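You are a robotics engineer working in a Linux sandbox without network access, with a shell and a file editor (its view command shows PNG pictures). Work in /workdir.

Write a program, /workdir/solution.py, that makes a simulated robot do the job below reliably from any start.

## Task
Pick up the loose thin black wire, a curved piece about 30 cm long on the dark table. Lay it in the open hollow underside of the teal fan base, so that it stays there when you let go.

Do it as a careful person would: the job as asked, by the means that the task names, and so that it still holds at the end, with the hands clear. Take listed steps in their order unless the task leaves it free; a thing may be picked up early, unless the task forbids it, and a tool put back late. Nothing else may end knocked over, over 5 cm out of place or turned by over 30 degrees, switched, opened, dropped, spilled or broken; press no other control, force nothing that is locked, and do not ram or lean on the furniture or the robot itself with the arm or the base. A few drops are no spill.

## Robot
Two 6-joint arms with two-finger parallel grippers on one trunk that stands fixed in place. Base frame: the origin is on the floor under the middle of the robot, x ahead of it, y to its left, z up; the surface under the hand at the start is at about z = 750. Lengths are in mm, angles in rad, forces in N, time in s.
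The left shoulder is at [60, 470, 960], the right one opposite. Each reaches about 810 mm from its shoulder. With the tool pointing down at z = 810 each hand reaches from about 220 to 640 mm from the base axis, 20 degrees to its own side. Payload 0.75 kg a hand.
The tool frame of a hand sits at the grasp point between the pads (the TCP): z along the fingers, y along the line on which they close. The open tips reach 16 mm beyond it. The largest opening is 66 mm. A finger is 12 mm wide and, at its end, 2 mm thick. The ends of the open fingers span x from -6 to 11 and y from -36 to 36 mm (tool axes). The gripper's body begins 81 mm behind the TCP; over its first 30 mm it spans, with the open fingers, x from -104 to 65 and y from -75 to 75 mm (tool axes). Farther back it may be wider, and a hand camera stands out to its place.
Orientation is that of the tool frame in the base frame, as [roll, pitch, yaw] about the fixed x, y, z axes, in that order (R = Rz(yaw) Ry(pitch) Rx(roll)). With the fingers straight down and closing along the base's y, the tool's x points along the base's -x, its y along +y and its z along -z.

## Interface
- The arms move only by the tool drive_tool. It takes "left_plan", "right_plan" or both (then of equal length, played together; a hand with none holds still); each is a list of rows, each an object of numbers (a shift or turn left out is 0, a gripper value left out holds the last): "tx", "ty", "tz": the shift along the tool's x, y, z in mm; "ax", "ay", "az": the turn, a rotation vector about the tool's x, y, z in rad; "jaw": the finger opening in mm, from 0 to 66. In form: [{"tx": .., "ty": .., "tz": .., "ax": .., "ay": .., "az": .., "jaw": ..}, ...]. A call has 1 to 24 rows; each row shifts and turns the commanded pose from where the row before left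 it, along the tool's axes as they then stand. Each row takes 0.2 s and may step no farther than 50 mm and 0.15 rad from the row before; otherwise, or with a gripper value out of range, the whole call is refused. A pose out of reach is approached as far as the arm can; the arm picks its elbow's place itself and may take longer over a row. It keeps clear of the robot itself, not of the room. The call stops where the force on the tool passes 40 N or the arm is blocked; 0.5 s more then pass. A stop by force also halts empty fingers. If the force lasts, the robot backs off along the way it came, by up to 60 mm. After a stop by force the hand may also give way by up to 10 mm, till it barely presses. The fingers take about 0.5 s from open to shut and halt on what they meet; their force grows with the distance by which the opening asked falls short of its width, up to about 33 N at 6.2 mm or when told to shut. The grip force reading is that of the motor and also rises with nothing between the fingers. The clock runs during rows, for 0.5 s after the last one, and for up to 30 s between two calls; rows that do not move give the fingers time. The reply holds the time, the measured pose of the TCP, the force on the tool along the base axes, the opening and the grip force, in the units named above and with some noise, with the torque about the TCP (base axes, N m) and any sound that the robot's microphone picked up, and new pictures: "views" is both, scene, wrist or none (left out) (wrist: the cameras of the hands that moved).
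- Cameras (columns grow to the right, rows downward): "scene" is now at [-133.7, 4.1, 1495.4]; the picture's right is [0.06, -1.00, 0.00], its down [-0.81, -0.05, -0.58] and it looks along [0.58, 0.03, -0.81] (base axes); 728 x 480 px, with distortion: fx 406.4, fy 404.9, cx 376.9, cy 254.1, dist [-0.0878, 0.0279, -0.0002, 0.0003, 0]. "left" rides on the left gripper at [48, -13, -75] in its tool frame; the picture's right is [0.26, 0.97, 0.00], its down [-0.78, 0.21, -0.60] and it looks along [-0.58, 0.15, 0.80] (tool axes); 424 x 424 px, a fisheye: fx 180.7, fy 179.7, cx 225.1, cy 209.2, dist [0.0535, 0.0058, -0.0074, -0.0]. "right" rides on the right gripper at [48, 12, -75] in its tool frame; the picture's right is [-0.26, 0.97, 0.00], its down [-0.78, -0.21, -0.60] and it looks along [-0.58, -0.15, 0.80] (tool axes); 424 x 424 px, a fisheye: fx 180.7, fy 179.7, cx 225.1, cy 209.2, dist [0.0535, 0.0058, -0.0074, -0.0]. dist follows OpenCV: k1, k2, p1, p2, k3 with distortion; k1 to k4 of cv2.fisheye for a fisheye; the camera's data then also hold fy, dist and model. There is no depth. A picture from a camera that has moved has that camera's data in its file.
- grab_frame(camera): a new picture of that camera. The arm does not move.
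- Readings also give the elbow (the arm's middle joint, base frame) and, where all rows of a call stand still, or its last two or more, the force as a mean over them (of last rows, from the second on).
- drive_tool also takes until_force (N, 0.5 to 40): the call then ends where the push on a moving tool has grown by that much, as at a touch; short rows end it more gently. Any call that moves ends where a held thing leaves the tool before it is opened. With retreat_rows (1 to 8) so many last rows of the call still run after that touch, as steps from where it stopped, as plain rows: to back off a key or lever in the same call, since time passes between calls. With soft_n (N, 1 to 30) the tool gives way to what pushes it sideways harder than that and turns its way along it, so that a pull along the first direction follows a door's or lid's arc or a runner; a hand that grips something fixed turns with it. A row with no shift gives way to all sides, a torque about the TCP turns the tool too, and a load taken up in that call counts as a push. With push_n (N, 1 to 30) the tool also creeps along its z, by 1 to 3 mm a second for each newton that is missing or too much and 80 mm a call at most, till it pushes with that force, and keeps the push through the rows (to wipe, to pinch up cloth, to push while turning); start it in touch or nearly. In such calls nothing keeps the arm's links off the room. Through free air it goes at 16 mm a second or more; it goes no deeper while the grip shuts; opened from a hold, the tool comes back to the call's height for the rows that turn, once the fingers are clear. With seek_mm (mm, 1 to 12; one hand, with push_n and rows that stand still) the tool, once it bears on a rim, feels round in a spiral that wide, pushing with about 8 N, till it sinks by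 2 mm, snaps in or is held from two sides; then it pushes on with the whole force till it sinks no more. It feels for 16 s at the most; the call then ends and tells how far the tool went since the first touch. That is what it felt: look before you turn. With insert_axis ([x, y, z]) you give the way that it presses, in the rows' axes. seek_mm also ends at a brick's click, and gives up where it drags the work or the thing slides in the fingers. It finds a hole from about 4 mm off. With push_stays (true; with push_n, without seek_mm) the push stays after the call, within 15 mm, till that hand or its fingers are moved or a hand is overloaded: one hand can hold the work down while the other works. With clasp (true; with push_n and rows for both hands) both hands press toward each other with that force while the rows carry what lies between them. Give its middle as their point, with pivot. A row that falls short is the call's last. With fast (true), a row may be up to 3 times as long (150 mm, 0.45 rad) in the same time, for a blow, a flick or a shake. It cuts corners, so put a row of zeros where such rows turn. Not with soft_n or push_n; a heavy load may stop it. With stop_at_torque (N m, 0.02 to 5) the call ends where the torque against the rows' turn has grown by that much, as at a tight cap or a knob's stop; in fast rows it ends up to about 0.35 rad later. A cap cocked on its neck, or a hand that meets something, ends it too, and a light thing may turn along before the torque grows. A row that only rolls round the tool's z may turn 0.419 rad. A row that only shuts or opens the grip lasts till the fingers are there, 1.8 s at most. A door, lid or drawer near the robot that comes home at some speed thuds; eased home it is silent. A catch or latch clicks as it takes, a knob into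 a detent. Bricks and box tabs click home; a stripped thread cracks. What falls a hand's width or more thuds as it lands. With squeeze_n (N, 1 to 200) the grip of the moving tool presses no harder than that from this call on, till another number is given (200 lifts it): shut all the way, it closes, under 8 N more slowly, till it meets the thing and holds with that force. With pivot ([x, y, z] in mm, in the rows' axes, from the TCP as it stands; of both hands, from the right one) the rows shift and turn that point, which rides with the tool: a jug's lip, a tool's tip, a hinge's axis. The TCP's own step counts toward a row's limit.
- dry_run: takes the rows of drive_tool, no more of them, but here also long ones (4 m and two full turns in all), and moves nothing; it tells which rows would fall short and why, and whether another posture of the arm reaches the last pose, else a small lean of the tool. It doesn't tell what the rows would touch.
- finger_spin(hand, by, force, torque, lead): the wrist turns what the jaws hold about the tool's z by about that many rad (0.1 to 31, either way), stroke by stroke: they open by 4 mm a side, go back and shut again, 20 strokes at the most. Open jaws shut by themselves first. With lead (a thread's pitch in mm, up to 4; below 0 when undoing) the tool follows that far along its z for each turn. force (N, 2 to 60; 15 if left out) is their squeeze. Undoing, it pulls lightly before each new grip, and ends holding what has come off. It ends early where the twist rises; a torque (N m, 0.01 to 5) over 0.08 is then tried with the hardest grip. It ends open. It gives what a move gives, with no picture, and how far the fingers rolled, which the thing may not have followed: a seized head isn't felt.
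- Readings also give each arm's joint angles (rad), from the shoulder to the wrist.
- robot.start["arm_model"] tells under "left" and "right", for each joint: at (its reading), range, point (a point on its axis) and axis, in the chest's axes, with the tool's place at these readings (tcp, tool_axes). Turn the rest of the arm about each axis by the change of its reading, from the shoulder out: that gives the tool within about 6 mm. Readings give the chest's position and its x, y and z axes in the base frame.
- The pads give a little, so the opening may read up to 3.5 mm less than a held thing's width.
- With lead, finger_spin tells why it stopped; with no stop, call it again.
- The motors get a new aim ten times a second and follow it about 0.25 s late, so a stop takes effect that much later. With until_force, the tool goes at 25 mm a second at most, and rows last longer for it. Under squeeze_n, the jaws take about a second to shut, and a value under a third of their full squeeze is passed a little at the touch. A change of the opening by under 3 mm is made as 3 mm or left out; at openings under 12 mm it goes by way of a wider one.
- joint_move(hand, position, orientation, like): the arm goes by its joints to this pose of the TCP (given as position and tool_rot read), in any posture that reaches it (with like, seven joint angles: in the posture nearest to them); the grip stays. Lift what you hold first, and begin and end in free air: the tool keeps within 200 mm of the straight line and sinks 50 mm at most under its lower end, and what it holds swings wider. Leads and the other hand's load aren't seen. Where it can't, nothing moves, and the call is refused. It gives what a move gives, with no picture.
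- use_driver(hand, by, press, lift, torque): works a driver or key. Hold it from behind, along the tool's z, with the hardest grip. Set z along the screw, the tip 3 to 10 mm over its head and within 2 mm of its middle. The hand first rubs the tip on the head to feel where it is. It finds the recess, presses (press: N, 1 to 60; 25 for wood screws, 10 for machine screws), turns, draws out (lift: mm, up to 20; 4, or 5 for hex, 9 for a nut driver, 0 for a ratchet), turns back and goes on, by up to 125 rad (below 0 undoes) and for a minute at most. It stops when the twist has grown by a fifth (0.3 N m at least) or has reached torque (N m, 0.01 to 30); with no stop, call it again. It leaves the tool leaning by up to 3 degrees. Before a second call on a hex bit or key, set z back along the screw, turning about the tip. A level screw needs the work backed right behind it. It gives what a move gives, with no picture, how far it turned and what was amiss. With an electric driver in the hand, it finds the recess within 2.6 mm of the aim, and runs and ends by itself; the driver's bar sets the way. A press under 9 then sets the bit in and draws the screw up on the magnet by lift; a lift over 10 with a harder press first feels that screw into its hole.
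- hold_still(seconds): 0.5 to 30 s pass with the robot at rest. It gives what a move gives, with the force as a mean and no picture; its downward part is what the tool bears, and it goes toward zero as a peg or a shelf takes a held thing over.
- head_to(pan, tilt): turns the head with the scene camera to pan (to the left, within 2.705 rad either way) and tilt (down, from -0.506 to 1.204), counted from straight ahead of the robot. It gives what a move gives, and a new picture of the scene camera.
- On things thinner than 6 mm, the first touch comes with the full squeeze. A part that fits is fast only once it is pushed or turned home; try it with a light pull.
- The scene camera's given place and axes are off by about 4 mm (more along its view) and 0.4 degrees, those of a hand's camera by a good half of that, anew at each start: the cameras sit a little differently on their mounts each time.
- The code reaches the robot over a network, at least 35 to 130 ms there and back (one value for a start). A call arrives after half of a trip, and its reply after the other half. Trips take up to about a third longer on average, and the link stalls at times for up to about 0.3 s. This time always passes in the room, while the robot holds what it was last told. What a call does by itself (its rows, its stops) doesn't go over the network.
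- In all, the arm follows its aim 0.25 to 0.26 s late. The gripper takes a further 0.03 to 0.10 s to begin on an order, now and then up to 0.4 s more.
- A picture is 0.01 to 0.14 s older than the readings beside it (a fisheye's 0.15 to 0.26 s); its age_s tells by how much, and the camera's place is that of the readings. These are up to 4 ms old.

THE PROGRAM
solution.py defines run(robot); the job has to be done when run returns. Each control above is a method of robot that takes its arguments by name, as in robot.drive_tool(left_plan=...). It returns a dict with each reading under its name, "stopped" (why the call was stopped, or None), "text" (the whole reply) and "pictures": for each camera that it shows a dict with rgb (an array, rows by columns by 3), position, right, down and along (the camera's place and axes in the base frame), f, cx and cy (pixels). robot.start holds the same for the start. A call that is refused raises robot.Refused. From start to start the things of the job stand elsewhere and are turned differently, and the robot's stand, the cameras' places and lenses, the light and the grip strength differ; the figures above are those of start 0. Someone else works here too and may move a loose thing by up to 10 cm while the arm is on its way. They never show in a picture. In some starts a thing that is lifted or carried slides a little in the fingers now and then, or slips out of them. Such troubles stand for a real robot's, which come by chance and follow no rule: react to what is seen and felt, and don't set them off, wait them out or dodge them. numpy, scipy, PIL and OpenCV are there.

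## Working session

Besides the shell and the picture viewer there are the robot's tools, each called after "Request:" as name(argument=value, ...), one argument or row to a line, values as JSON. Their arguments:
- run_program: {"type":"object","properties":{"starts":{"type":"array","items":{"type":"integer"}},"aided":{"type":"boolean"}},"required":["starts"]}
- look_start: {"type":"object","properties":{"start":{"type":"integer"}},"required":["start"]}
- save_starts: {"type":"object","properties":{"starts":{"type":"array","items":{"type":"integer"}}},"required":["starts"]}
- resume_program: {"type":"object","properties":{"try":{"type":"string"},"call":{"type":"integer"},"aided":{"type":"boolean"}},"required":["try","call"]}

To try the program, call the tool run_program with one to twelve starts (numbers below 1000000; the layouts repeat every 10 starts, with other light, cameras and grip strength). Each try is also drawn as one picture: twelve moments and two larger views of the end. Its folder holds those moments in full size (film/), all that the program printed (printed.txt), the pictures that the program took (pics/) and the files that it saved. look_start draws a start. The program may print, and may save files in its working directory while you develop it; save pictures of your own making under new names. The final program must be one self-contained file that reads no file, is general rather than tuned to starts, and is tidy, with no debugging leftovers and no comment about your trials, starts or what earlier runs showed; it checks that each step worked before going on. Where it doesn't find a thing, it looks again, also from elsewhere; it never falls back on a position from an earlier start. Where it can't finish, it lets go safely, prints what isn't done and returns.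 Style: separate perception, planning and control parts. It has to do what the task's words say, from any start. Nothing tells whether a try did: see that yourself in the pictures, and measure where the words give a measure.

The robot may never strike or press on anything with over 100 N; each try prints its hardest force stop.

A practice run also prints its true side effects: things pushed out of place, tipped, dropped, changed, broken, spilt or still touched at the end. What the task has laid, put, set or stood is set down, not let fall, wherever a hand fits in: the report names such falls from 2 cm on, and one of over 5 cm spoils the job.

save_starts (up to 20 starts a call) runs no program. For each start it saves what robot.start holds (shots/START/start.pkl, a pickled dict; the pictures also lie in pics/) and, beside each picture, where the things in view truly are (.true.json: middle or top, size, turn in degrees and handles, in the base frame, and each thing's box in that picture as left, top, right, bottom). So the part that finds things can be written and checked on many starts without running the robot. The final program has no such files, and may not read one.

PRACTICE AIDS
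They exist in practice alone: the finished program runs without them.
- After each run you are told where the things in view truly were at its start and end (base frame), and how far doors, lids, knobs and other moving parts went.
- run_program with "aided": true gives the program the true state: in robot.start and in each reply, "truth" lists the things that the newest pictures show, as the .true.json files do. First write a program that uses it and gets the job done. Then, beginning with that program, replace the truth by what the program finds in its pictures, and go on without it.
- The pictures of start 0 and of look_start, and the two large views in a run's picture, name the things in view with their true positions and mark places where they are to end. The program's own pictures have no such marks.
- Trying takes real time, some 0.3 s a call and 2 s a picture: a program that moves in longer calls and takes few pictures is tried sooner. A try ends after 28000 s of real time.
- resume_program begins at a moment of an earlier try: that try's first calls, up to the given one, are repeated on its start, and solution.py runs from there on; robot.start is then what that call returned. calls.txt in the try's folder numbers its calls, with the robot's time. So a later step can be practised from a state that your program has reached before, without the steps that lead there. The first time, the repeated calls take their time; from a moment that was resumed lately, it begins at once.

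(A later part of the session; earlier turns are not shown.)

```bash
cd /workdir && cat src/c_wire.py src/d_more.py src/e_plan.py
```

```text
# ---- The wire ------------------------------------------------------------------------

def line_kernels(count=16, length=3.5):
    """For each direction: a short line segment as a filter, and the unit step across it."""
    rows, columns = np.mgrid[-9:10, -9:10]
    for angle in np.arange(count) * np.pi / count:
        c, s = np.cos(angle), np.sin(angle)
        kernel = np.exp(-0.5 * (((columns * c + rows * s) / length) ** 2
                                + ((rows * c - columns * s) / 0.6) ** 2))
        yield (kernel / kernel.sum()).astype(np.float32), np.array([-s, c])


def shifted(image, step):
    move = np.array([[1, 0, -step[0]], [0, 1, -step[1]]], np.float32)
    return cv2.warpAffine(image, move, image.shape[1::-1], borderMode=cv2.BORDER_REPLICATE)


def dark_ridges(grey, ground, flank=3.0, length=3.5):
    """The crests of thin dark lines that have ground on both sides. Returns for each pixel how
    much darker than its brighter-lit sides it is (as a logarithm; 0 off a crest), and the
    scatter of that figure on bare ground."""
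    level = np.log(grey + 5.0)
    ground = ground.astype(np.float32)
    contrast = np.zeros_like(level)
    crest = np.zeros(level.shape, bool)
    for kernel, across in line_kernels(length=length):
        line = cv2.filter2D(level, -1, kernel)
        sides = shifted(line, flank * across), shifted(line, -flank * across)
        depth = np.minimum(*sides) - line - 0.5 * np.abs(sides[0] - sides[1])
        on_ground = np.minimum(shifted(ground, (flank + 1) * across), shifted(ground, -(flank + 1) * across))
        better = (depth > contrast) & (on_ground > 0.5)
        lowest = (line <= shifted(line, across)) & (line <= shifted(line, -across))
        contrast[better], crest[better] = depth[better], lowest[better]
    bare = ground > 0
    ripple = (line - 0.5 * (sides[0] + sides[1]))[bare]
    noise = 1.48 * np.median(np.abs(ripple)) if bare.any() else 1.0
    return contrast * crest, noise


def strands(contrast, weak, strong, gap):
    """Group crest pixels into strands. Yields (pixels, longest path through them, contrast)."""
    labels, count = ndimage.label(contrast > weak, np.ones((3, 3)))
    sizes = np.bincount(labels.ravel(), minlength=count + 1)
    peaks = np.bincount(labels[contrast > strong], minlength=count + 1)
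    rows, columns = np.nonzero(((sizes >= 6) & (peaks > 0))[labels] & (labels > 0))
    if len(rows) < 2:
        return
    pixels = np.column_stack([columns, rows]).astype(float)
    pairs = cKDTree(pixels).query_pairs(gap, output_type="ndarray")
    steps = np.linalg.norm(pixels[pairs[:, 0]] - pixels[pairs[:, 1]], axis=1)
    graph = sparse.csr_matrix((steps ** 1.5, pairs.T), shape=(len(pixels),) * 2)
    count, group = csgraph.connected_components(graph, directed=False)
    for members in (np.flatnonzero(group == g) for g in range(count)):
        if len(members) < 10:
            continue
        far = members[csgraph.dijkstra(graph, False, members[0])[members].argmax()]
        distance, before = csgraph.dijkstra(graph, False, far, return_predecessors=True)
        path = [members[distance[members].argmax()]]
        while path[-1] != far:
            path.append(before[path[-1]])
        line = ndimage.gaussian_filter1d(pixels[path], 2.0, axis=0, mode="nearest")
        yield pixels[members], line, float(np.mean(contrast[rows[members], columns[members]]))


def length_of(line):
    return float(np.linalg.norm(np.diff(line, axis=0), axis=1).sum())


# line: its course from end to end; points: all that is seen of it; worth: how much of its length
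# lies on open table, which tells it from the seams and shadows of other things.
Wire = namedtuple("Wire", "line points contrast worth")


def table_ground(rgb, valid):
    """Where a plan view shows the dark table top, and where it is also bare all round."""
    smooth = cv2.medianBlur(rgb.astype(np.uint8), 9).astype(np.float32) + 5.0
    level = np.log(smooth.mean(2))
    warmth = np.log(smooth[..., 0] / smooth[..., 2])
    green = np.log(smooth[..., 1] / np.sqrt(smooth[..., 0] * smooth[..., 2]))
    ground = valid & (np.abs(warmth) < 0.5) & (np.abs(green) < 0.15)
    if ground.sum() < 200:
        return ground, ground
    usual = np.median(level[ground])
    ground &= (level < usual + 0.55) & (level > usual - 0.9)
    glint = np.log(cv2.GaussianBlur(rgb.max(2), (0, 0), 0.8) + 5.0) - np.log(smooth.max(2))
    disc = cv2.getStructuringElement(cv2.MORPH_ELLIPSE, (13, 13))
    uneven = cv2.morphologyEx(level, cv2.MORPH_GRADIENT, disc) > 0.3
    flaws = valid & (~ground | (glint > 0.1 + 4.5 * np.median(np.abs(glint[ground]))))
    return ground, ~uneven & (cv2.dilate(flaws.astype(np.uint8), disc) == 0)


def wires_on_table(view, low, high, cell):
    """Thin dark strands on the table between two corners, the most wire-like first.
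    They are sought in a plan view with this cell size."""
    plan = grid(np.arange(low[0], high[0], cell), [0], [TABLE_Z + 1.0])[None] \
        + grid([0], np.arange(low[1], high[1], cell), [0])[:, None]
    pixels = view.project(plan).astype(np.float32)
    rgb = cv2.remap(view.rgb, pixels, None, cv2.INTER_CUBIC).clip(0, 255)
    valid = cv2.erode(cv2.remap(view.clear, pixels, None, cv2.INTER_NEAREST), np.ones((3, 3))) > 0
    ground, bare = table_ground(rgb, valid)
    contrast, noise = dark_ridges(rgb.mean(2), ground)

    def lift(cells):
        return np.column_stack([np.asarray(low[:2]) + cell * cells, np.full(len(cells), TABLE_Z + 1.0)])

    weak = max(2.2 * noise, 0.03)
    wires = []
    for cells, line, depth in strands(contrast * valid, weak, 1.7 * weak, 6.0):
        line = resample(lift(line), 3.0)
        length = length_of(line)
        bow = np.linalg.svd(line - line.mean(0), compute_uv=False)[1] / np.sqrt(len(line))
        if bow < 0.004 * length or length > 1.4 * WIRE_LENGTH:
            continue        # an edge or a seam of the table
        on_bare = bare[cells[:, 1].astype(int), cells[:, 0].astype(int)].mean()
        bushy = cell * len(cells) > 2.6 * length
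        wires.append(Wire(line, lift(cells), depth, length * on_bare * (0.4 if bushy else 1.0)))
    return sorted(wires, key=lambda wire: -wire.worth * min(wire.contrast, 0.15))


def view_past_robot(picture, bodies):
    """A view with the robot's own parts marked as hiding the room."""
    view = View(picture)
    for corners in bodies:
        ahead = (corners - view.position) @ view.axes[2]
        if ahead.max() > 20.0:
            view.hide(corners)
    return view


def hand_offset(view, base, tip):
    """How the hand truly stands to the fan base, against its readings, from its own camera:
    a shift and a turn about the fingertips. None if the picture does not confirm the base."""
    def posed(x):
        return view.moved(tip, x[:3], Rotation.from_rotvec(x[3:] / 100.0).as_matrix()), base

    prior = np.array([0.15, 0.15, 0.25, 0.35, 0.35, 0.35])
    x, in_view, match = fit_contour(posed, np.zeros(6), prior, (22, 14, 8, 5, 3))
    if in_view < 0.3 or match < 0.65 or np.linalg.norm(x[:3]) > 35.0 or np.linalg.norm(x[3:]) > 16.0:
        return None
    return x[:3], Rotation.from_rotvec(x[3:] / 100.0).as_matrix()


# ======================================================================================
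# Planning
# ======================================================================================
# A pose is a row of six numbers: the fingertips' place, the horizontal vector by which the hand
# leans from upright (its length is the angle), and the hand's yaw. Paths run straight between poses.

FINGERS_DOWN = np.diag([-1.0, 1.0, -1.0])


def leaning(lean):
    return Rotation.from_rotvec(np.column_stack([-lean[:, 1], lean[:, 0], np.zeros(len(lean))]))


def tool_frames(poses):
    """The TCPs and the tool axes (as columns) of these poses."""
    poses = np.atleast_2d(poses)
    axes = (leaning(poses[:, 3:5]) * Rotation.from_rotvec(poses[:, 5:] * UP)).as_matrix() @ FINGERS_DOWN
    return poses[:, :3] - TIP * axes[:, :, 2], axes


def between(first, last, count):
    """count poses after first, up to last; the new axis comes before the last one."""
    share = np.arange(1, count + 1)[:, None] / count
    return first[..., None, :] * (1 - share) + last[..., None, :] * share


class Kinematics:
    """One arm: a turning shoulder, two links and a spherical wrist."""

    def __init__(self, start, hand):
        model = start["arm_model"][hand]
        points = np.array(model["point"], float)
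        upper = points[3] - points[1]
        self.shoulder = points[1] + start["chest position"]
        self.upper = np.linalg.norm(upper)
        self.fore = np.linalg.norm(points[5] - points[3])
        self.hand = np.linalg.norm(np.array(model["tcp"]) - points[5])
        slope = np.arctan2(np.cross(UP, upper) @ model["axis"][1], upper[2])
        self.steepest = model["range"][1][1] + slope - model["at"][1]
        self.most_bend, self.most_roll = model["range"][5][1], model["range"][6][1]

    def solve(self, tcp, axes):
        wrist = tcp - self.hand * axes[:, :, 2]
        x, y, z = (wrist - self.shoulder).T
        heading, span = np.arctan2(y, x), np.sqrt(x * x + y * y + z * z)
        slope = np.arctan2(np.hypot(x, y), z) - np.arccos(np.clip(
            (self.upper ** 2 + span ** 2 - self.fore ** 2) / (2 * self.upper * span), -1, 1))
        elbow = self.shoulder + self.upper * np.column_stack(
            [np.sin(slope) * np.cos(heading), np.sin(slope) * np.sin(heading), np.cos(slope)])
        fore = unit(wrist - elbow)
        level = np.column_stack([-np.sin(heading), np.cos(heading), np.zeros(len(heading))])
        hinge = unit(np.cross(fore, axes[:, :, 2]))

        def angle(a, b, about):
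            return np.arctan2(np.sum(np.cross(a, b) * about, 1), np.sum(a * b, 1))

        return dict(wrist=wrist, elbow=elbow, heading=heading, span=span, slope=slope,
                    twist=angle(level, hinge, fore), bend=angle(fore, axes[:, :, 2], hinge),
                    roll=angle(hinge, axes[:, :, 1], axes[:, :, 2]))

    def strain(self, poses):
        """By how much (roughly in mm) each pose lies outside what the arm reaches with ease.
        Near full stretch the joints' friction reads as a large force, so that is left out."""
        arm = self.solve(*tool_frames(poses))
        wound = np.abs(arm["heading"] - np.atleast_2d(poses)[:, 5])
        excess = [arm["span"] - (self.upper + self.fore - 22.0), 170.0 - arm["span"],
                  300.0 * (arm["slope"] - (self.steepest - 0.08)),
                  100.0 * (arm["bend"] - (self.most_bend - 0.3)), 100.0 * (0.25 - arm["bend"]),
                  100.0 * (np.abs(arm["twist"]) - 1.2),
                  100.0 * (np.maximum(np.abs(arm["roll"]), wound) - (self.most_roll - 0.25))]
        return np.maximum(excess, 0.0).sum(0)

    def pose_of(self, tcp, axes):
        back = -axes[:, 2]
        lean = unit(back[:2]) * np.arccos(np.clip(back[2], -1, 1))
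        upright = leaning(lean[None]).as_matrix()[0].T @ axes @ FINGERS_DOWN
        arm = self.solve(tcp[None], axes[None])
        wound = arm["heading"][0] - arm["roll"][0]
        yaw = wound + wrapped(np.arctan2(upright[1, 0], upright[0, 0]) - wound)
        return np.array([*(tcp + TIP * axes[:, 2]), *lean, yaw])

    def heading_to(self, place):
        return np.arctan2(place[1] - self.shoulder[1], place[0] - self.shoulder[0])


def wrapped(angle):
    return (angle + np.pi) % (2.0 * np.pi) - np.pi


class Clearance:
    """How far the hand keeps from the fan base."""
    CELL, HALF = 4.0, 240.0

    def __init__(self):
        surface = [grid(*(np.arange(low, high, 3.0) for low, high in SWITCH))]
        tray = tray_rings(300)
        for rings in (np.concatenate([tray, tray[-1:] * [0, 0, 1]]), neck_rings(100)):
            surface += [between(a, b, 40).reshape(-1, 3) for a, b in zip(rings[:-1], rings[1:])] + [rings[0]]
        free = np.ones((int(2 * self.HALF / self.CELL) + 1,) * 3, bool)
        free[self.cells(np.vstack(surface))] = False
        self.field = (ndimage.distance_transform_edt(free) * self.CELL).astype(np.float32)
        skins = []
        for box, spare in HAND:
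            points = grid(*(np.linspace(low, high, int((high - low) / 18.0) + 2) for low, high in box))
            skin = points[((points == box[:, 0]) | (points == box[:, 1])).any(1)]
            skins.append(np.column_stack([skin, np.full(len(skin), spare)]))
        self.skin, self.spare = np.vstack(skins)[:, :3], np.vstack(skins)[:, 3]

    def cells(self, local):
        index = np.rint((np.clip(local, -self.HALF, self.HALF) + self.HALF) / self.CELL).astype(int)
        return index[..., 0], index[..., 1], index[..., 2]

    def of_points(self, base, points):
        return self.field[self.cells(base.local(points))]

    def hand_points(self, poses):
        tcp, axes = tool_frames(poses)
        return tcp[:, None] + self.skin @ axes.transpose(0, 2, 1)

    def of_hand(self, base, kinematics, poses):
        arm = kinematics.solve(*tool_frames(poses))
        forearm = self.of_points(base, between(arm["elbow"], arm["wrist"], 8)).min(1) - 45.0
        return np.minimum((self.of_points(base, self.hand_points(poses)) + self.spare).min(1), forearm)


def minimise(cost, centre, spread, rounds=14, count=160):
    """Cross-entropy search. cost takes rows of unknowns; returns the best row and its cost."""
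    random = np.random.default_rng(0)
    rows = np.vstack([centre, centre + spread * random.standard_normal((2 * count, len(centre)))])
    for _ in range(rounds):
        costs = cost(rows)
        best = rows[np.argsort(costs)[:count // 8]]
        scatter = 1.8 * np.cov(best.T) + np.diag((0.01 * np.asarray(spread)) ** 2)
        rows = np.vstack([best, random.multivariate_normal(best.mean(0), scatter, count)])
    return best[0], costs.min()


# The fingertips' way into the hollow: places (ahead of the fan base's middle, to its left, above
# the table), each with the slack by which it may give way to reach and clearance.
CARRY_HEIGHT = 350.0
LAY_STOPS = np.array([
    [[52.0, 0.0, CARRY_HEIGHT], [4.0, 4.0, 2.0]],      # the hanging wire has passed over the rim
    [[52.0, 0.0, 225.0], [3.0, 3.0, 2.0]],             # its ends hang just above the hollow's floor
    [[55.0, 0.0, 160.0], [8.0, 10.0, 4.0]],            # they have settled behind the switch
    [[80.0, 0.0, 68.0], [9.0, 10.0, 4.5]]])            # the whole wire lies in the hollow

LayPlan = namedtuple("LayPlan", "poses clearance strain cost")


def plan_lay(base, kinematics, clearance):
    """The poses that lower the hanging wire into the hollow, with the hand leaning and turned
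    so that it keeps clear of the rim and within the arm's reach."""
    heading = kinematics.heading_to(base.spot(*LAY_STOPS[-1, 0]))

    def posed(rows):
        return np.column_stack([base.spot(*rows[:, :3].T).T, rows[:, 3:]])

    def measures(ways):
        poses = ways.reshape(-1, 6)
        return (clearance.of_hand(base, kinematics, poses).reshape(len(ways), -1).min(1),
                kinematics.strain(poses).reshape(len(ways), -1).max(1))

    def hazard(ways):
        gap, strain = measures(ways)
        return 2.0 * np.maximum(32.0 - gap, 0.0) + 4.0 * np.maximum(22.0 - gap, 0.0) + 8.0 * strain

    def settle(stop, guess, neighbours, **effort):
        """The best row for one stop, given the rows of the stops next to it."""
        place, slack = LAY_STOPS[stop]

        def cost(rows):
            poses = posed(rows)
            total = (hazard(poses[:, None]) + np.sum(((rows[:, :3] - place) / slack) ** 2, 1)
                     + 6.0 * np.sum(rows[:, 3:5] ** 2, 1) + (rows[:, 5] - heading) ** 2)
            for other in neighbours:
                total += hazard(between(poses, posed(other[None]), 5)[:, :-1])
                total += 20.0 * np.sum((rows[:, 3:] - other[3:]) ** 2, 1)
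            return total

        return minimise(cost, guess, np.array([*2 * slack, 0.3, 0.3, 0.4]), **effort)

    last = len(LAY_STOPS) - 1
    tries = [settle(last, np.array([*LAY_STOPS[last, 0], 0.0, 0.0, heading + turn]), [], rounds=24, count=240)
             for turn in (-1.4, -0.5, 0.5, 1.4)]
    rows = [min(tries, key=lambda found: found[1])[0]]
    for stop in range(last - 1, -1, -1):
        rows.insert(0, settle(stop, np.array([*LAY_STOPS[stop, 0], *rows[0][3:]]), rows[:1])[0])
    total = 0.0
    for stop in (2, 1, 3, 2, 0):
        rows[stop], least = settle(stop, rows[stop], rows[max(stop - 1, 0):stop] + rows[stop + 1:stop + 2])
        total += least
    poses = posed(np.array(rows))
    gap, strain = measures(between(poses[:-1], poses[1:], 8).reshape(1, -1, 6))
    return LayPlan(poses, gap[0], strain[0], total)


def course_of(line):
    """The arc length and the direction at each point of a wire's line."""
    arc = np.concatenate([[0.0], np.cumsum(np.linalg.norm(np.diff(line, axis=0), axis=1))])
    along = ndimage.gaussian_filter1d(np.gradient(line, axis=0), 2.0, axis=0, mode="nearest")
    return arc, np.arctan2(along[:, 1], along[:, 0])


def plan_grasp(wire, base, kinematics, clearance):
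    """The pose that pinches the wire as near its middle as there is room for, or None."""
    arc, direction = course_of(wire.line)
    plate_front, plate_top = kinematics.shoulder[0] + PLATE_AHEAD, kinematics.shoulder[2] - PLATE_BELOW
    poses, costs = [], []
    for index in np.flatnonzero((arc > 8.0) & (arc < arc[-1] - 8.0))[::2]:
        place, along = wire.line[index], direction[index]
        heading = kinematics.heading_to(place)
        for flip in (0.0, np.pi):
            yaw = heading + wrapped(along + flip - heading)
            for lean in (0.0, -0.25, 0.25, -0.5, 0.5):      # only along the wire: both tips stay down
                poses.append([*place[:2], TABLE_Z, lean * np.cos(along), lean * np.sin(along), yaw])
                costs.append(0.5 * abs(arc[index] - arc[-1] / 2.0) + 60.0 * abs(lean) + 3.0 * abs(yaw - heading))
    if not poses:
        return None
    poses, costs = np.array(poses), np.array(costs)
    way = np.stack([backed_off(poses, distance) for distance in (0.0, 30.0, 60.0, 110.0)], 1).reshape(-1, 6)
    gap = clearance.of_hand(base, kinematics, way).reshape(len(poses), -1).min(1)
    strain = kinematics.strain(way).reshape(len(poses), -1).max(1)
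    points = clearance.hand_points(poses)
    plate_gap = np.maximum(points[..., 0] - plate_front, points[..., 2] - plate_top).min(1)
    costs += 3.0 * np.maximum(32.0 - gap, 0.0) + 3.0 * np.maximum(10.0 - plate_gap, 0.0) + 5.0 * strain
    costs[(gap < 18.0) | (plate_gap < 3.0) | (strain > 12.0)] = np.inf
    return poses[costs.argmin()] if np.isfinite(costs.min()) else None


def backed_off(poses, distance):
    """The poses drawn back along the fingers."""
    result = np.array(poses, float)
    result[..., :3] -= distance * tool_frames(poses)[1][:, :, 2].reshape(result[..., :3].shape)
    return result


def plan_survey(points, base, kinematics, clearance):
    """A pose from which the hand's camera sees these points of the table past its fingers."""
    middle = 0.5 * (points.min(0) + points.max(0))
    heading = kinematics.heading_to(middle)
    poses = np.array([[middle[0] + ahead * np.cos(yaw), middle[1] + ahead * np.sin(yaw), TABLE_Z + height,
                       lean * np.cos(heading), lean * np.sin(heading), yaw]
                      for yaw in heading + np.linspace(-2.4, 2.4, 17) for ahead in (20.0, 50.0, 80.0)
                      for height in (130.0, 170.0, 220.0) for lean in (0.0, -0.4)])
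    tcp, axes = tool_frames(poses)
    seen = (points[None] - tcp[:, None]) @ axes - [48.0, 0.0, -75.0]      # from the camera, in tool axes
    angle = np.arctan2(seen[..., 0], np.hypot(seen[..., 1], seen[..., 2]))
    missed = np.mean((angle > 0.36) | (angle < -0.3), 1)
    costs = (200.0 * missed + 0.1 * np.linalg.norm(seen, axis=2).mean(1) + 4.0 * np.abs(poses[:, 5] - heading)
             + 5.0 * kinematics.strain(poses)
             + 5.0 * np.maximum(50.0 - clearance.of_hand(base, kinematics, poses), 0.0))
    return poses[costs.argmin()]
```

```bash
cd /workdir && cat src/f_control.py src/g_job.py tmp/dev.py tmp/lib.py tmp/mont.py
```

```text
# ======================================================================================
# Control
# ======================================================================================

class NotDone(Exception):
    """The job cannot go on."""


class Rig:
    """The robot with its newest readings, and its cameras."""

    def __init__(self, robot):
        self.robot = robot
        self.readings = dict(robot.start)
        self.arms = {hand: Arm(self, hand) for hand in ("left", "right")}

    def call(self, control, **arguments):
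        reply = getattr(self.robot, control)(**arguments)
        self.readings.update(reply)
        return reply

    def look(self, camera):
        """A new view, with the robot's own parts masked."""
        picture = self.call("grab_frame", camera=camera)["pictures"][camera]
        bodies = []
        for hand, arm in self.arms.items():
            bodies += arm.finger_corners() + (arm.own_corners() if hand == camera else arm.link_corners())
        shoulder = self.arms["left"].kinematics.shoulder
        bodies += [grid([-300, shoulder[0] + PLATE_AHEAD], [y, y + 100], [shoulder[2] - PLATE_BELOW])
                   for y in range(-700, 700, 100)]
        return view_past_robot(picture, bodies)

    def face(self, place):
        """Turn the head toward a place."""
        eye = self.robot.start["pictures"]["scene"]["position"]
        x, y, z = np.asarray(place, float) - eye
        self.call("head_to", pan=float(np.arctan2(y, x)),
                  tilt=float(np.clip(np.arctan2(-z, np.hypot(x, y)), 0.3, 1.15)))


class Arm:
    """Moves one hand through poses."""

    def __init__(self, rig, hand):
        self.rig, self.hand = rig, hand
        self.kinematics = Kinematics(rig.readings, hand)

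    def reading(self, name):
        return np.array(self.rig.readings[f"{self.hand}_{name}"], float)

    def frame(self):
        return self.reading("position"), Rotation.from_euler("xyz", self.reading("tool_rot")).as_matrix()

    def pose(self):
        return self.kinematics.pose_of(*self.frame())

    def finger_corners(self):
        tcp, axes = self.frame()
        return [tcp + corners @ axes.T for corners in finger_bodies(float(self.reading("width")))]

    def own_corners(self):
        """What of the hand, apart from the fingers, shows in its own camera."""
        tcp, axes = self.frame()
        return [tcp + grid([-110, 20], [y, y + 50], [-110, -62]) @ axes.T for y in (-75, -25, 25)]

    def link_corners(self):
        """The hand and the arm's links as other cameras see them."""
        tcp, axes = self.frame()
        cube = grid([-48, 48], [-48, 48], [-48, 48])
        shoulder, elbow = self.kinematics.shoulder, self.reading("elbow")
        wrist = tcp - self.kinematics.hand * axes[:, 2]
        return ([tcp + grid(*(box + [-8, 8])) @ axes.T for box, _ in HAND[3:]]
                + [np.vstack([cube + elbow, cube + wrist]), np.vstack([cube + elbow, cube + shoulder]),
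                   shoulder + grid([-110, 110], [-110, 110], [-PLATE_BELOW, 30])])

    def drive(self, rows, **options):
        """Returns why the call was stopped, or None."""
        return self.rig.call("drive_tool", **{f"{self.hand}_plan": rows}, **options)["stopped"]

    def rows_to(self, goal, step, turn):
        here = self.pose()
        count = int(max(np.linalg.norm(goal[:3] - here[:3]) / step, np.linalg.norm(goal[3:] - here[3:]) / turn)) + 1
        tcps, axes = tool_frames(np.vstack([here, between(here, goal, count)]))
        rows = []
        for k in range(count):
            shift = (tcps[k + 1] - tcps[k]) @ axes[k]
            spin = Rotation.from_matrix(axes[k].T @ axes[k + 1]).as_rotvec()
            rows.append(dict(zip(("tx", "ty", "tz", "ax", "ay", "az"), map(float, [*shift, *spin]))))
        return rows

    def move(self, goal, step=25.0, turn=0.1, within=20.0, jaw=None):
        """Go straight to a pose. The soft joints fall short of a command, so the rest of the
        way is sent again. Returns whether the fingertips came within the given distance."""
        for _ in range(5):
            rows = self.rows_to(goal, step, turn)
            if jaw is not None:
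                rows[0]["jaw"], jaw = float(jaw), None
            self.drive(rows[:24])
            off = self.pose() - goal
            if np.linalg.norm(off[:3]) < within and np.linalg.norm(off[3:]) < 0.03 + within / 200.0:
                return True
        return False

    def set_jaw(self, opening):
        self.drive([{"jaw": float(opening)}] + [{}] * 3)

    def raise_to(self, height, **options):
        goal = self.pose()
        goal[2] = TABLE_Z + height
        return self.move(goal, **options)

    def rest_pose(self):
        shoulder = self.kinematics.shoulder
        return np.array([shoulder[0] + 300.0, 1.05 * shoulder[1], TABLE_Z + 310.0, 0.0, 0.0, 0.0])


def run(robot):
    rig = Rig(robot)
    clearance = Clearance()
    for arm in rig.arms.values():
        if np.linalg.norm(arm.pose()[:2] - arm.rest_pose()[:2]) > 60:
            arm.move(arm.rest_pose(), step=40.0, within=50.0)
    rig.face([430.0, 100.0, TABLE_Z])
    view = rig.look("scene")
    base = find_base(view)
    wires = wires_on_table(view, (170, -700), (760, 700), 1.8)
    show(view, wires, base)
    arm = rig.arms["left"]
    kin = arm.kinematics
    lay = plan_lay(base, kin, clearance)
    print("PLAN", base, np.round(lay[1:], 1))
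    wire = wires[0]
    points = np.vstack([w.line for w in wires if w.worth > 40 and w.contrast > 0.06 and cKDTree(wire.line).query(w.line)[0].min() < 110])
    for attempt in range(3):
        survey = plan_survey(points, base, kin, clearance)
        arm.move(np.array([*survey[:2], TABLE_Z + 260, *survey[3:]]), step=35.0, within=40.0, jaw=66)
        arm.move(survey)
        view = rig.look(arm.hand)
        middle = points.mean(0)
        wires = wires_on_table(view, middle - 260, middle + 260, 1.2)
        show(view, wires, base)
        wire = wires[0]
        points = wire.line
        if length_of(wire.line) > 280:
            break
    grasp = plan_grasp(wire, base, kin, clearance)
    print("GRASP", np.round(grasp, 2))
    arm.move(backed_off(grasp, 110.0), jaw=34)
    for height, cell in ((55.0, 0.9), (18.0, 0.7)):
        arm.move(backed_off(grasp, height), step=15.0, within=5.0)
        view = rig.look(arm.hand)
        wires = wires_on_table(view, grasp[:2] - 90, grasp[:2] + 90, cell)
        show(view, wires, base)
        line = wires[0].line
        near = np.linalg.norm(line[:, :2] - grasp[:2], axis=1).argmin()
        print("SERVO", np.round(line[near, :2] - grasp[:2], 1), np.round(wrapped(2 * (course_of(line)[1][near] - grasp[5])) / 2, 2))
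        grasp[:2] = line[near, :2]
    arm.move(backed_off(grasp, 12.0), step=8.0, within=5.0)
    arm.drive([{"tz": 3.0}] * 8, until_force=4.0)
    arm.drive([{"jaw": 0.0}] * 5, push_n=3.0)
    arm.raise_to(70.0, step=10.0)
    rig.look(arm.hand)
    arm.raise_to(CARRY_HEIGHT - 30)
    rig.look(arm.hand)
    view = rig.look("scene")
    print("BASE again", track_base(view, base))
    arm.move(lay.poses[0], step=20.0, turn=0.07)
    arm.move(lay.poses[1], step=12.0, turn=0.05, within=6.0)
    view = rig.look(arm.hand)
    offset = hand_offset(view, base, arm.pose()[:3])
    print("OFFSET", offset and (np.round(offset[0], 1), np.round(Rotation.from_matrix(offset[1]).as_rotvec(degrees=True), 1)))
    show(view.moved(arm.pose()[:3], *offset) if offset else view, [], base)
    shift, turn = offset or (np.zeros(3), np.eye(3))

    def corrected(pose):
        axes = turn.T @ tool_frames(pose)[1][0]
        return kin.pose_of(pose[:3] - shift - TIP * axes[:, 2], axes)

    way = [corrected(pose) for pose in np.vstack([lay.poses[1], *between(lay.poses[1:-1], lay.poses[2:], 3)])]
    for pose in way:
        arm.move(pose, step=6.0, turn=0.03, within=7.0)
    rig.look(arm.hand)
    arm.set_jaw(16.0)
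    rig.look(arm.hand)
    for pose in way[-2::-1]:
        arm.move(pose, step=8.0, turn=0.04, within=9.0)
    arm.set_jaw(66.0)
    rig.look(arm.hand)
    arm.move(lay.poses[0])
    arm.move(arm.rest_pose(), within=50.0)
    rig.look("scene")


# ---- DEV hooks
import sys as _sys
_n=[0];_T={}
def show(view,wires,base,extra=None):
    im=(255*(view.rgb/255)**.7).astype(np.uint8);im[view.clear==0]=(im[view.clear==0]*[.6,.6,1]).astype(np.uint8)
    for k,w in enumerate(wires[:4]): cv2.polylines(im,[(view.project(w.line)+[3,3]).astype(np.int32)],False,(255,0,0) if k==0 else (255,255,0),1)
    if base is not None:
        for a in view.project(base.place(base_contour(view,base)[0])): cv2.circle(im,tuple(np.clip(a,-999,999).astype(int)),1,(255,0,255),-1)
    _n[0]+=1;cv2.imwrite(f'dbg{_n[0]:02d}.png',im[...,::-1])
    if wires: print('WIRES',_n[0],[f"{length_of(w.line):.0f}/{w.worth:.0f}/{w.contrast:.2f}" for w in wires[:4]])
_call=Rig.call
def _logged(self,control,**a):
    r=_call(self,control,**a)
    for t in (self.robot.start.get('truth') or [])+(r.get('truth') or []):
        if t['name']=='fan base': _T['b']=t
    if control=='drive_tool':
        h='left' if 'left_plan' in a else 'right'
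        print(f"  t={r['time_s']:.1f} {h[0]} n={len(a[h+'_plan'])} {np.round(self.arms[h].pose(),2).tolist()} F={r[h+'_ft_force']} w={r[h+'_width']} g={r[h+'_grip_force']}",('STOP '+r['stopped']) if r['stopped'] else '',[l for l in r['text'].split('\n') if 'sound' in l or 'heard' in l or 'short' in l] or '')
    if control=='grab_frame':
        _T['k']=_T.get('k',0)+1
        import pickle
        pickle.dump(({k:v for k,v in self.readings.items() if k not in('pictures','text')},r['pictures'],r.get('truth')),open(f"look{_T['k']:02d}.pkl",'wb'))
        for t in r.get('truth') or []:
            if t['name']=='black wire' and 'b' in _T:
                b=_T['b'];Q=Rotation.from_euler('z',b['yaw'],degrees=True).as_matrix();f=lambda P:np.round((np.array(P)-[*b['centre'][:2],750])@Q).astype(int).tolist()
                print('TRUE look',_T['k'],a['camera'],t['centre'],'local',f(t['centre']),f(t['corners']),t['top_z']-750,'base',b['centre'],b['yaw'])
    return r
Rig.call=_logged
import glob as _g
exec(''.join(open(f).read() for f in sorted(_g.glob('/workdir/src/[a-f]_*.py'))))
from cam import start,truth,load
import time,glob,sys,os
np.set_printoptions(suppress=True,linewidth=200,precision=2)
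LAY={0:(562,151,-7),1:(535,103,172),2:(474,188,-176),3:(547,140,-176),4:(544,145,-11),5:(481,188,166),6:(476,138,-7),7:(428,46,83),8:(473,180,-89),9:(516,193,3)}
def lay(k): x,y,a=LAY[k%10];return Base(x,y,np.radians(a))
import sys,cv2,numpy as np
# usage: mont.py out cols scale files...  (file[:x0,y0,x1,y1])
out,cols,sc=sys.argv[1],int(sys.argv[2]),float(sys.argv[3])
ims=[]
for f in sys.argv[4:]:
    p,_,b=f.partition(':');im=cv2.imread(p)
    if b: x0,y0,x1,y1=map(int,b.split(','));im=im[y0:y1,x0:x1]
    im=(255*(im/255.)**0.7).astype(np.uint8)
    im=cv2.resize(im,None,fx=sc,fy=sc,interpolation=cv2.INTER_CUBIC if sc>1 else cv2.INTER_AREA)
    cv2.putText(im,p.split('/')[-1][:-4],(3,14),0,0.5,(0,255,255),1);ims.append(im)
h=max(i.shape[0] for i in ims);w=max(i.shape[1] for i in ims)
rows=-(-len(ims)//cols);M=np.zeros((rows*h,cols*w,3),np.uint8)
for k,i in enumerate(ims): M[k//cols*h:k//cols*h+i.shape[0],k%cols*w:k%cols*w+i.shape[1]]=i
cv2.imwrite(out,M)
```

Request:
run_program(
  starts=[3,0],
  aided=true,
)

```text
start 3: the program ran to its end; ended at 80 s after 52 calls; force stops 0; side effects: none; picture: runs/009_start3/film.png
truly, at the start (base frame, mm): black wire middle [300.0, 183.0, 751.0]; fan base middle [547.0, 140.0, 785.0], turned -176.0 degrees; speed switch middle [460.0, 138.0, 789.0], turned -176.0 degrees
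truly, at the end (base frame, mm): black wire middle [456.0, 155.0, 787.0]; fan base middle [547.0, 140.0, 785.0], turned -176.0 degrees; pliers middle [371.0, 592.0, 758.0], turned 0.0 degrees; insulating tape middle [540.0, 560.0, 759.0], turned -90.0 degrees; yellow screwdriver middle [624.0, -468.0, 758.0], turned -51.0 degrees; paint brush middle [610.0, 655.0, 757.0], turned 7.0 degrees; capacitor middle [669.0, -492.0, 761.0], turned -14.0 degrees
truly, parts that move: high key slides from 0 (shut) to 6 (open) mm: -0 at the start, -0 to -0 on the way, -0 at the end
7, 958.56, -0.17, 0.07, -0.92] F=[19.9, -16.1, 4.6] w=0.0 g=17.7  
  t=49.9 l n=4 [492.05, 132.56, 973.15, -0.19, 0.1, -0.91] F=[7.1, -5.1, -6.0] w=0.0 g=18.0  
  t=51.1 l n=3 [492.29, 132.65, 961.76, -0.19, 0.1, -0.91] F=[20.8, -16.5, 4.3] w=0.0 g=18.5  
  t=52.8 l n=5 [492.28, 133.32, 955.77, -0.19, 0.09, -0.91] F=[4.9, -3.5, 7.3] w=0.0 g=17.9  
  t=54.2 l n=4 [490.01, 132.95, 931.83, -0.16, 0.06, -0.92] F=[-16.1, 14.6, -4.7] w=0.0 g=17.8  
  t=55.6 l n=4 [491.33, 131.72, 918.61, -0.15, 0.06, -0.92] F=[3.0, -1.9, 6.6] w=0.0 g=18.3  
  t=57.7 l n=7 [480.5, 131.32, 882.38, -0.14, 0.04, -0.93] F=[3.0, -1.7, 5.9] w=0.0 g=18.2  
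  t=59.5 l n=6 [471.02, 131.5, 853.97, -0.15, 0.02, -0.94] F=[3.6, -2.5, 5.8] w=0.0 g=17.5  
  t=61.3 l n=6 [461.45, 130.23, 823.06, -0.14, 0.01, -0.94] F=[3.7, -2.0, 5.2] w=0.0 g=18.1  
TRUE look 10 left [460.0, 159.0, 792.0] local [85, -25, 42] [[74, 33, 40], [83, -77, 49], [96, -77, 55], [77, 32, 31]] 73.0 base [547.0, 140.0, 785.0] -176.0
  t=62.9 l n=4 [460.92, 129.85, 822.06, -0.14, 0.01, -0.94] F=[-1.5, 1.9, 5.3] w=16.0 g=0.1  
TRUE look 11 left [457.0, 156.0, 789.0] local [89, -22, 39] [[64, -55, 44], [111, -71, 35], [79, 31, 29], [74, 32, 40]] 73.0 base [547.0, 140.0, 785.0] -176.0
  t=64.7 l n=5 [465.33, 134.09, 834.82, -0.12, -0.01, -0.95] F=[-7.0, 6.2, -6.1] w=16.0 g=0.0  
  t=65.9 l n=3 [468.97, 132.96, 846.24, -0.13, 0.02, -0.94] F=[7.0, -6.6, -5.8] w=16.0 g=0.0  
  t=67.5 l n=5 [479.91, 132.13, 881.38, -0.15, 0.04, -0.93] F=[-1.1, -0.9, -9.6] w=16.0 g=0.1  
  t=69.1 l n=5 [490.22, 132.54, 912.79, -0.15, 0.05, -0.92] F=[0.1, -1.5, -8.9] w=16.0 g=0.0  
  t=70.4 l n=3 [491.67, 133.27, 935.25, -0.16, 0.07, -0.92] F=[2.3, -2.6, -7.4] w=16.0 g=0.0  
  t=71.6 l n=3 [491.94, 133.05, 956.21, -0.18, 0.09, -0.92] F=[0.6, -1.0, -8.9] w=16.0 g=0.0  
  t=72.8 l n=3 [493.05, 132.7, 978.8, -0.2, 0.1, -0.91] F=[-0.6, -0.8, -9.5] w=16.0 g=0.0  
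  t=74.7 l n=4 [493.14, 132.57, 981.8, -0.2, 0.1, -0.91] F=[1.1, -0.9, -5.6] w=65.9 g=0.1  
TRUE look 12 left [456.0, 155.0, 787.0] local [90, -21, 37] [[65, -55, 44], [111, -71, 32], [105, -3, 63], [74, 32, 41]] 69.0 base [547.0, 140.0, 785.0] -176.0
  t=76.5 l n=5 [498.87, 138.53, 1101.73, -0.33, 0.18, -0.93] F=[-4.0, 3.0, -9.3] w=65.9 g=0.1  
  t=80.3 l n=16 [363.27, 494.41, 1060.71, -0.02, 0.04, -0.0] F=[14.7, 0.4, 5.3] w=65.9 g=0.2  
TRUE look 13 scene [456.0, 155.0, 787.0] local [90, -21, 37] [[65, -55, 44], [111, -71, 32], [105, -3, 63], [74, 32, 41]] 69.0 base [547.0, 140.0, 785.0] -176.0

start 0: the program ran to its end; ended at 81 s after 56 calls; force stops 0; side effects: none; picture: runs/009_start0/film.png
truly, at the start (base frame, mm): black wire middle [250.0, 233.0, 751.0]; fan base middle [562.0, 151.0, 785.0], turned -7.0 degrees; yellow screwdriver middle [574.0, -418.0, 758.0], turned -51.0 degrees; capacitor middle [619.0, -442.0, 761.0], turned -14.0 degrees; insulating tape middle [490.0, 610.0, 759.0], turned -90.0 degrees; pliers middle [321.0, 642.0, 758.0], turned 0.0 degrees; guard nut middle [703.0, -525.0, 757.0], turned -90.0 degrees; yellow motor lead middle [698.0, -333.0, 758.0]; bottom plate middle [721.0, -642.0, 798.0], turned -83.0 degrees; rear guard middle [704.0, -687.0, 815.0], turned -90.0 degrees
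truly, at the end (base frame, mm): black wire middle [663.0, 126.0, 780.0]; fan base middle [562.0, 151.0, 785.0], turned -7.0 degrees; yellow screwdriver middle [574.0, -418.0, 758.0], turned -51.0 degrees; pliers middle [321.0, 642.0, 758.0], turned 0.0 degrees; capacitor middle [619.0, -442.0, 761.0], turned -14.0 degrees; insulating tape middle [490.0, 610.0, 759.0], turned -90.0 degrees; capacitor lead middle [679.0, -454.0, 755.0]; guard nut middle [703.0, -525.0, 757.0], turned -90.0 degrees; white motor lead middle [700.0, -334.0, 762.0]; yellow motor lead middle [698.0, -333.0, 758.0]; paint brush middle [560.0, 705.0, 757.0], turned 7.0 degrees; bottom plate middle [721.0, -642.0, 798.0], turned -83.0 degrees; rear guard middle [704.0, -687.0, 815.0], turned -90.0 degrees
truly, parts that move: high key slides from 0 (shut) to 6 (open) mm: -0 at the start, -0 to -0 on the way, -0 at the end; off key slides from 0 (shut) to 6 (open) mm: -0 at the start, -0 to -0 on the way, -0 at the end; low key slides from 0 (shut) to 6 (open) mm: -0 at the start, -0 to -0 on the way, -0 at the end; medium key slides from 0 (shut) to 6 (open) mm: -0 at the start, -0 to -0 on the way, -0 at the end
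.51, -0.01] F=[12.7, -5.4, -3.7] w=0.0 g=25.7  
  t=50.4 l n=3 [611.63, 146.17, 980.28, -0.38, 0.53, -0.02] F=[19.2, -8.2, -1.4] w=0.0 g=25.9  
  t=51.9 l n=5 [623.58, 143.86, 983.99, -0.4, 0.55, -0.04] F=[-23.9, 10.2, -4.9] w=0.0 g=25.7  
  t=53.5 l n=5 [628.24, 144.61, 960.4, -0.38, 0.54, -0.03] F=[-25.5, 10.6, -4.5] w=0.0 g=25.8  
  t=55.1 l n=5 [643.11, 145.64, 939.61, -0.36, 0.56, -0.03] F=[-28.8, 11.2, -4.0] w=0.0 g=26.0  
  t=56.7 l n=5 [656.27, 141.69, 920.42, -0.36, 0.57, -0.04] F=[-31.6, 11.5, -3.5] w=0.0 g=26.4  
  t=58.2 l n=5 [665.55, 140.68, 893.89, -0.39, 0.53, -0.14] F=[-16.7, 7.7, 2.2] w=0.0 g=25.8  
  t=59.8 l n=5 [671.54, 135.18, 871.16, -0.45, 0.49, -0.26] F=[6.2, -2.4, 5.5] w=0.0 g=25.6  
  t=61.6 l n=6 [671.3, 128.88, 839.03, -0.47, 0.43, -0.38] F=[-11.3, 6.3, 4.3] w=0.0 g=26.0  
TRUE look 11 left [666.0, 122.0, 789.0] local [107, -16, 39] [[119, 56, 24], [119, 56, 24], [75, -52, 42], [123, -37, 45]] 90.0 base [562.0, 151.0, 785.0] -7.0
  t=63.6 l n=4 [671.18, 128.42, 838.24, -0.47, 0.43, -0.38] F=[9.2, -4.4, 0.7] w=15.8 g=0.1  
TRUE look 12 left [663.0, 126.0, 780.0] local [103, -13, 30] [[128, 51, 32], [128, 51, 32], [75, -45, 37], [87, -48, 21]] 70.0 base [562.0, 151.0, 785.0] -7.0
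  t=65.1 l n=4 [663.39, 135.82, 834.7, -0.4, 0.45, -0.27] F=[5.9, -3.7, -6.2] w=15.8 g=0.0  
  t=66.7 l n=5 [666.98, 133.62, 862.14, -0.43, 0.47, -0.26] F=[-2.4, 0.3, -8.9] w=15.8 g=0.1  
  t=68.3 l n=5 [664.84, 138.17, 901.53, -0.41, 0.54, -0.15] F=[32.8, -13.8, -1.9] w=15.8 g=0.1  
  t=69.6 l n=4 [654.67, 143.2, 913.63, -0.34, 0.57, -0.04] F=[-5.0, 1.5, -8.4] w=15.8 g=0.1  
  t=71.0 l n=4 [645.96, 147.42, 946.95, -0.38, 0.57, -0.03] F=[32.9, -12.7, 1.5] w=15.8 g=0.0  
  t=72.2 l n=3 [627.66, 146.47, 958.47, -0.38, 0.54, -0.02] F=[30.4, -11.8, 1.4] w=15.8 g=0.0  
  t=73.6 l n=4 [613.47, 146.99, 980.08, -0.39, 0.52, -0.02] F=[27.3, -11.5, 1.4] w=15.8 g=0.1  
  t=75.3 l n=4 [612.99, 147.82, 979.51, -0.39, 0.52, -0.03] F=[17.0, -6.7, -2.5] w=65.9 g=0.0  
TRUE look 13 left [663.0, 126.0, 780.0] local [103, -13, 30] [[128, 51, 32], [128, 51, 32], [75, -45, 37], [87, -48, 21]] 70.0 base [562.0, 151.0, 785.0] -7.0
  t=77.0 l n=5 [614.64, 151.27, 1105.63, -0.54, 0.53, -0.04] F=[-10.8, 5.8, -10.6] w=65.9 g=0.0  
  t=81.2 l n=18 [363.58, 489.44, 1061.11, -0.02, 0.03, 0.0] F=[15.5, 0.5, 5.7] w=65.9 g=0.1  
TRUE look 14 scene [663.0, 126.0, 780.0] local [103, -13, 30] [[128, 51, 32], [128, 51, 32], [75, -45, 37], [87, -48, 21]] 70.0 base [562.0, 151.0, 785.0] -7.0
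```

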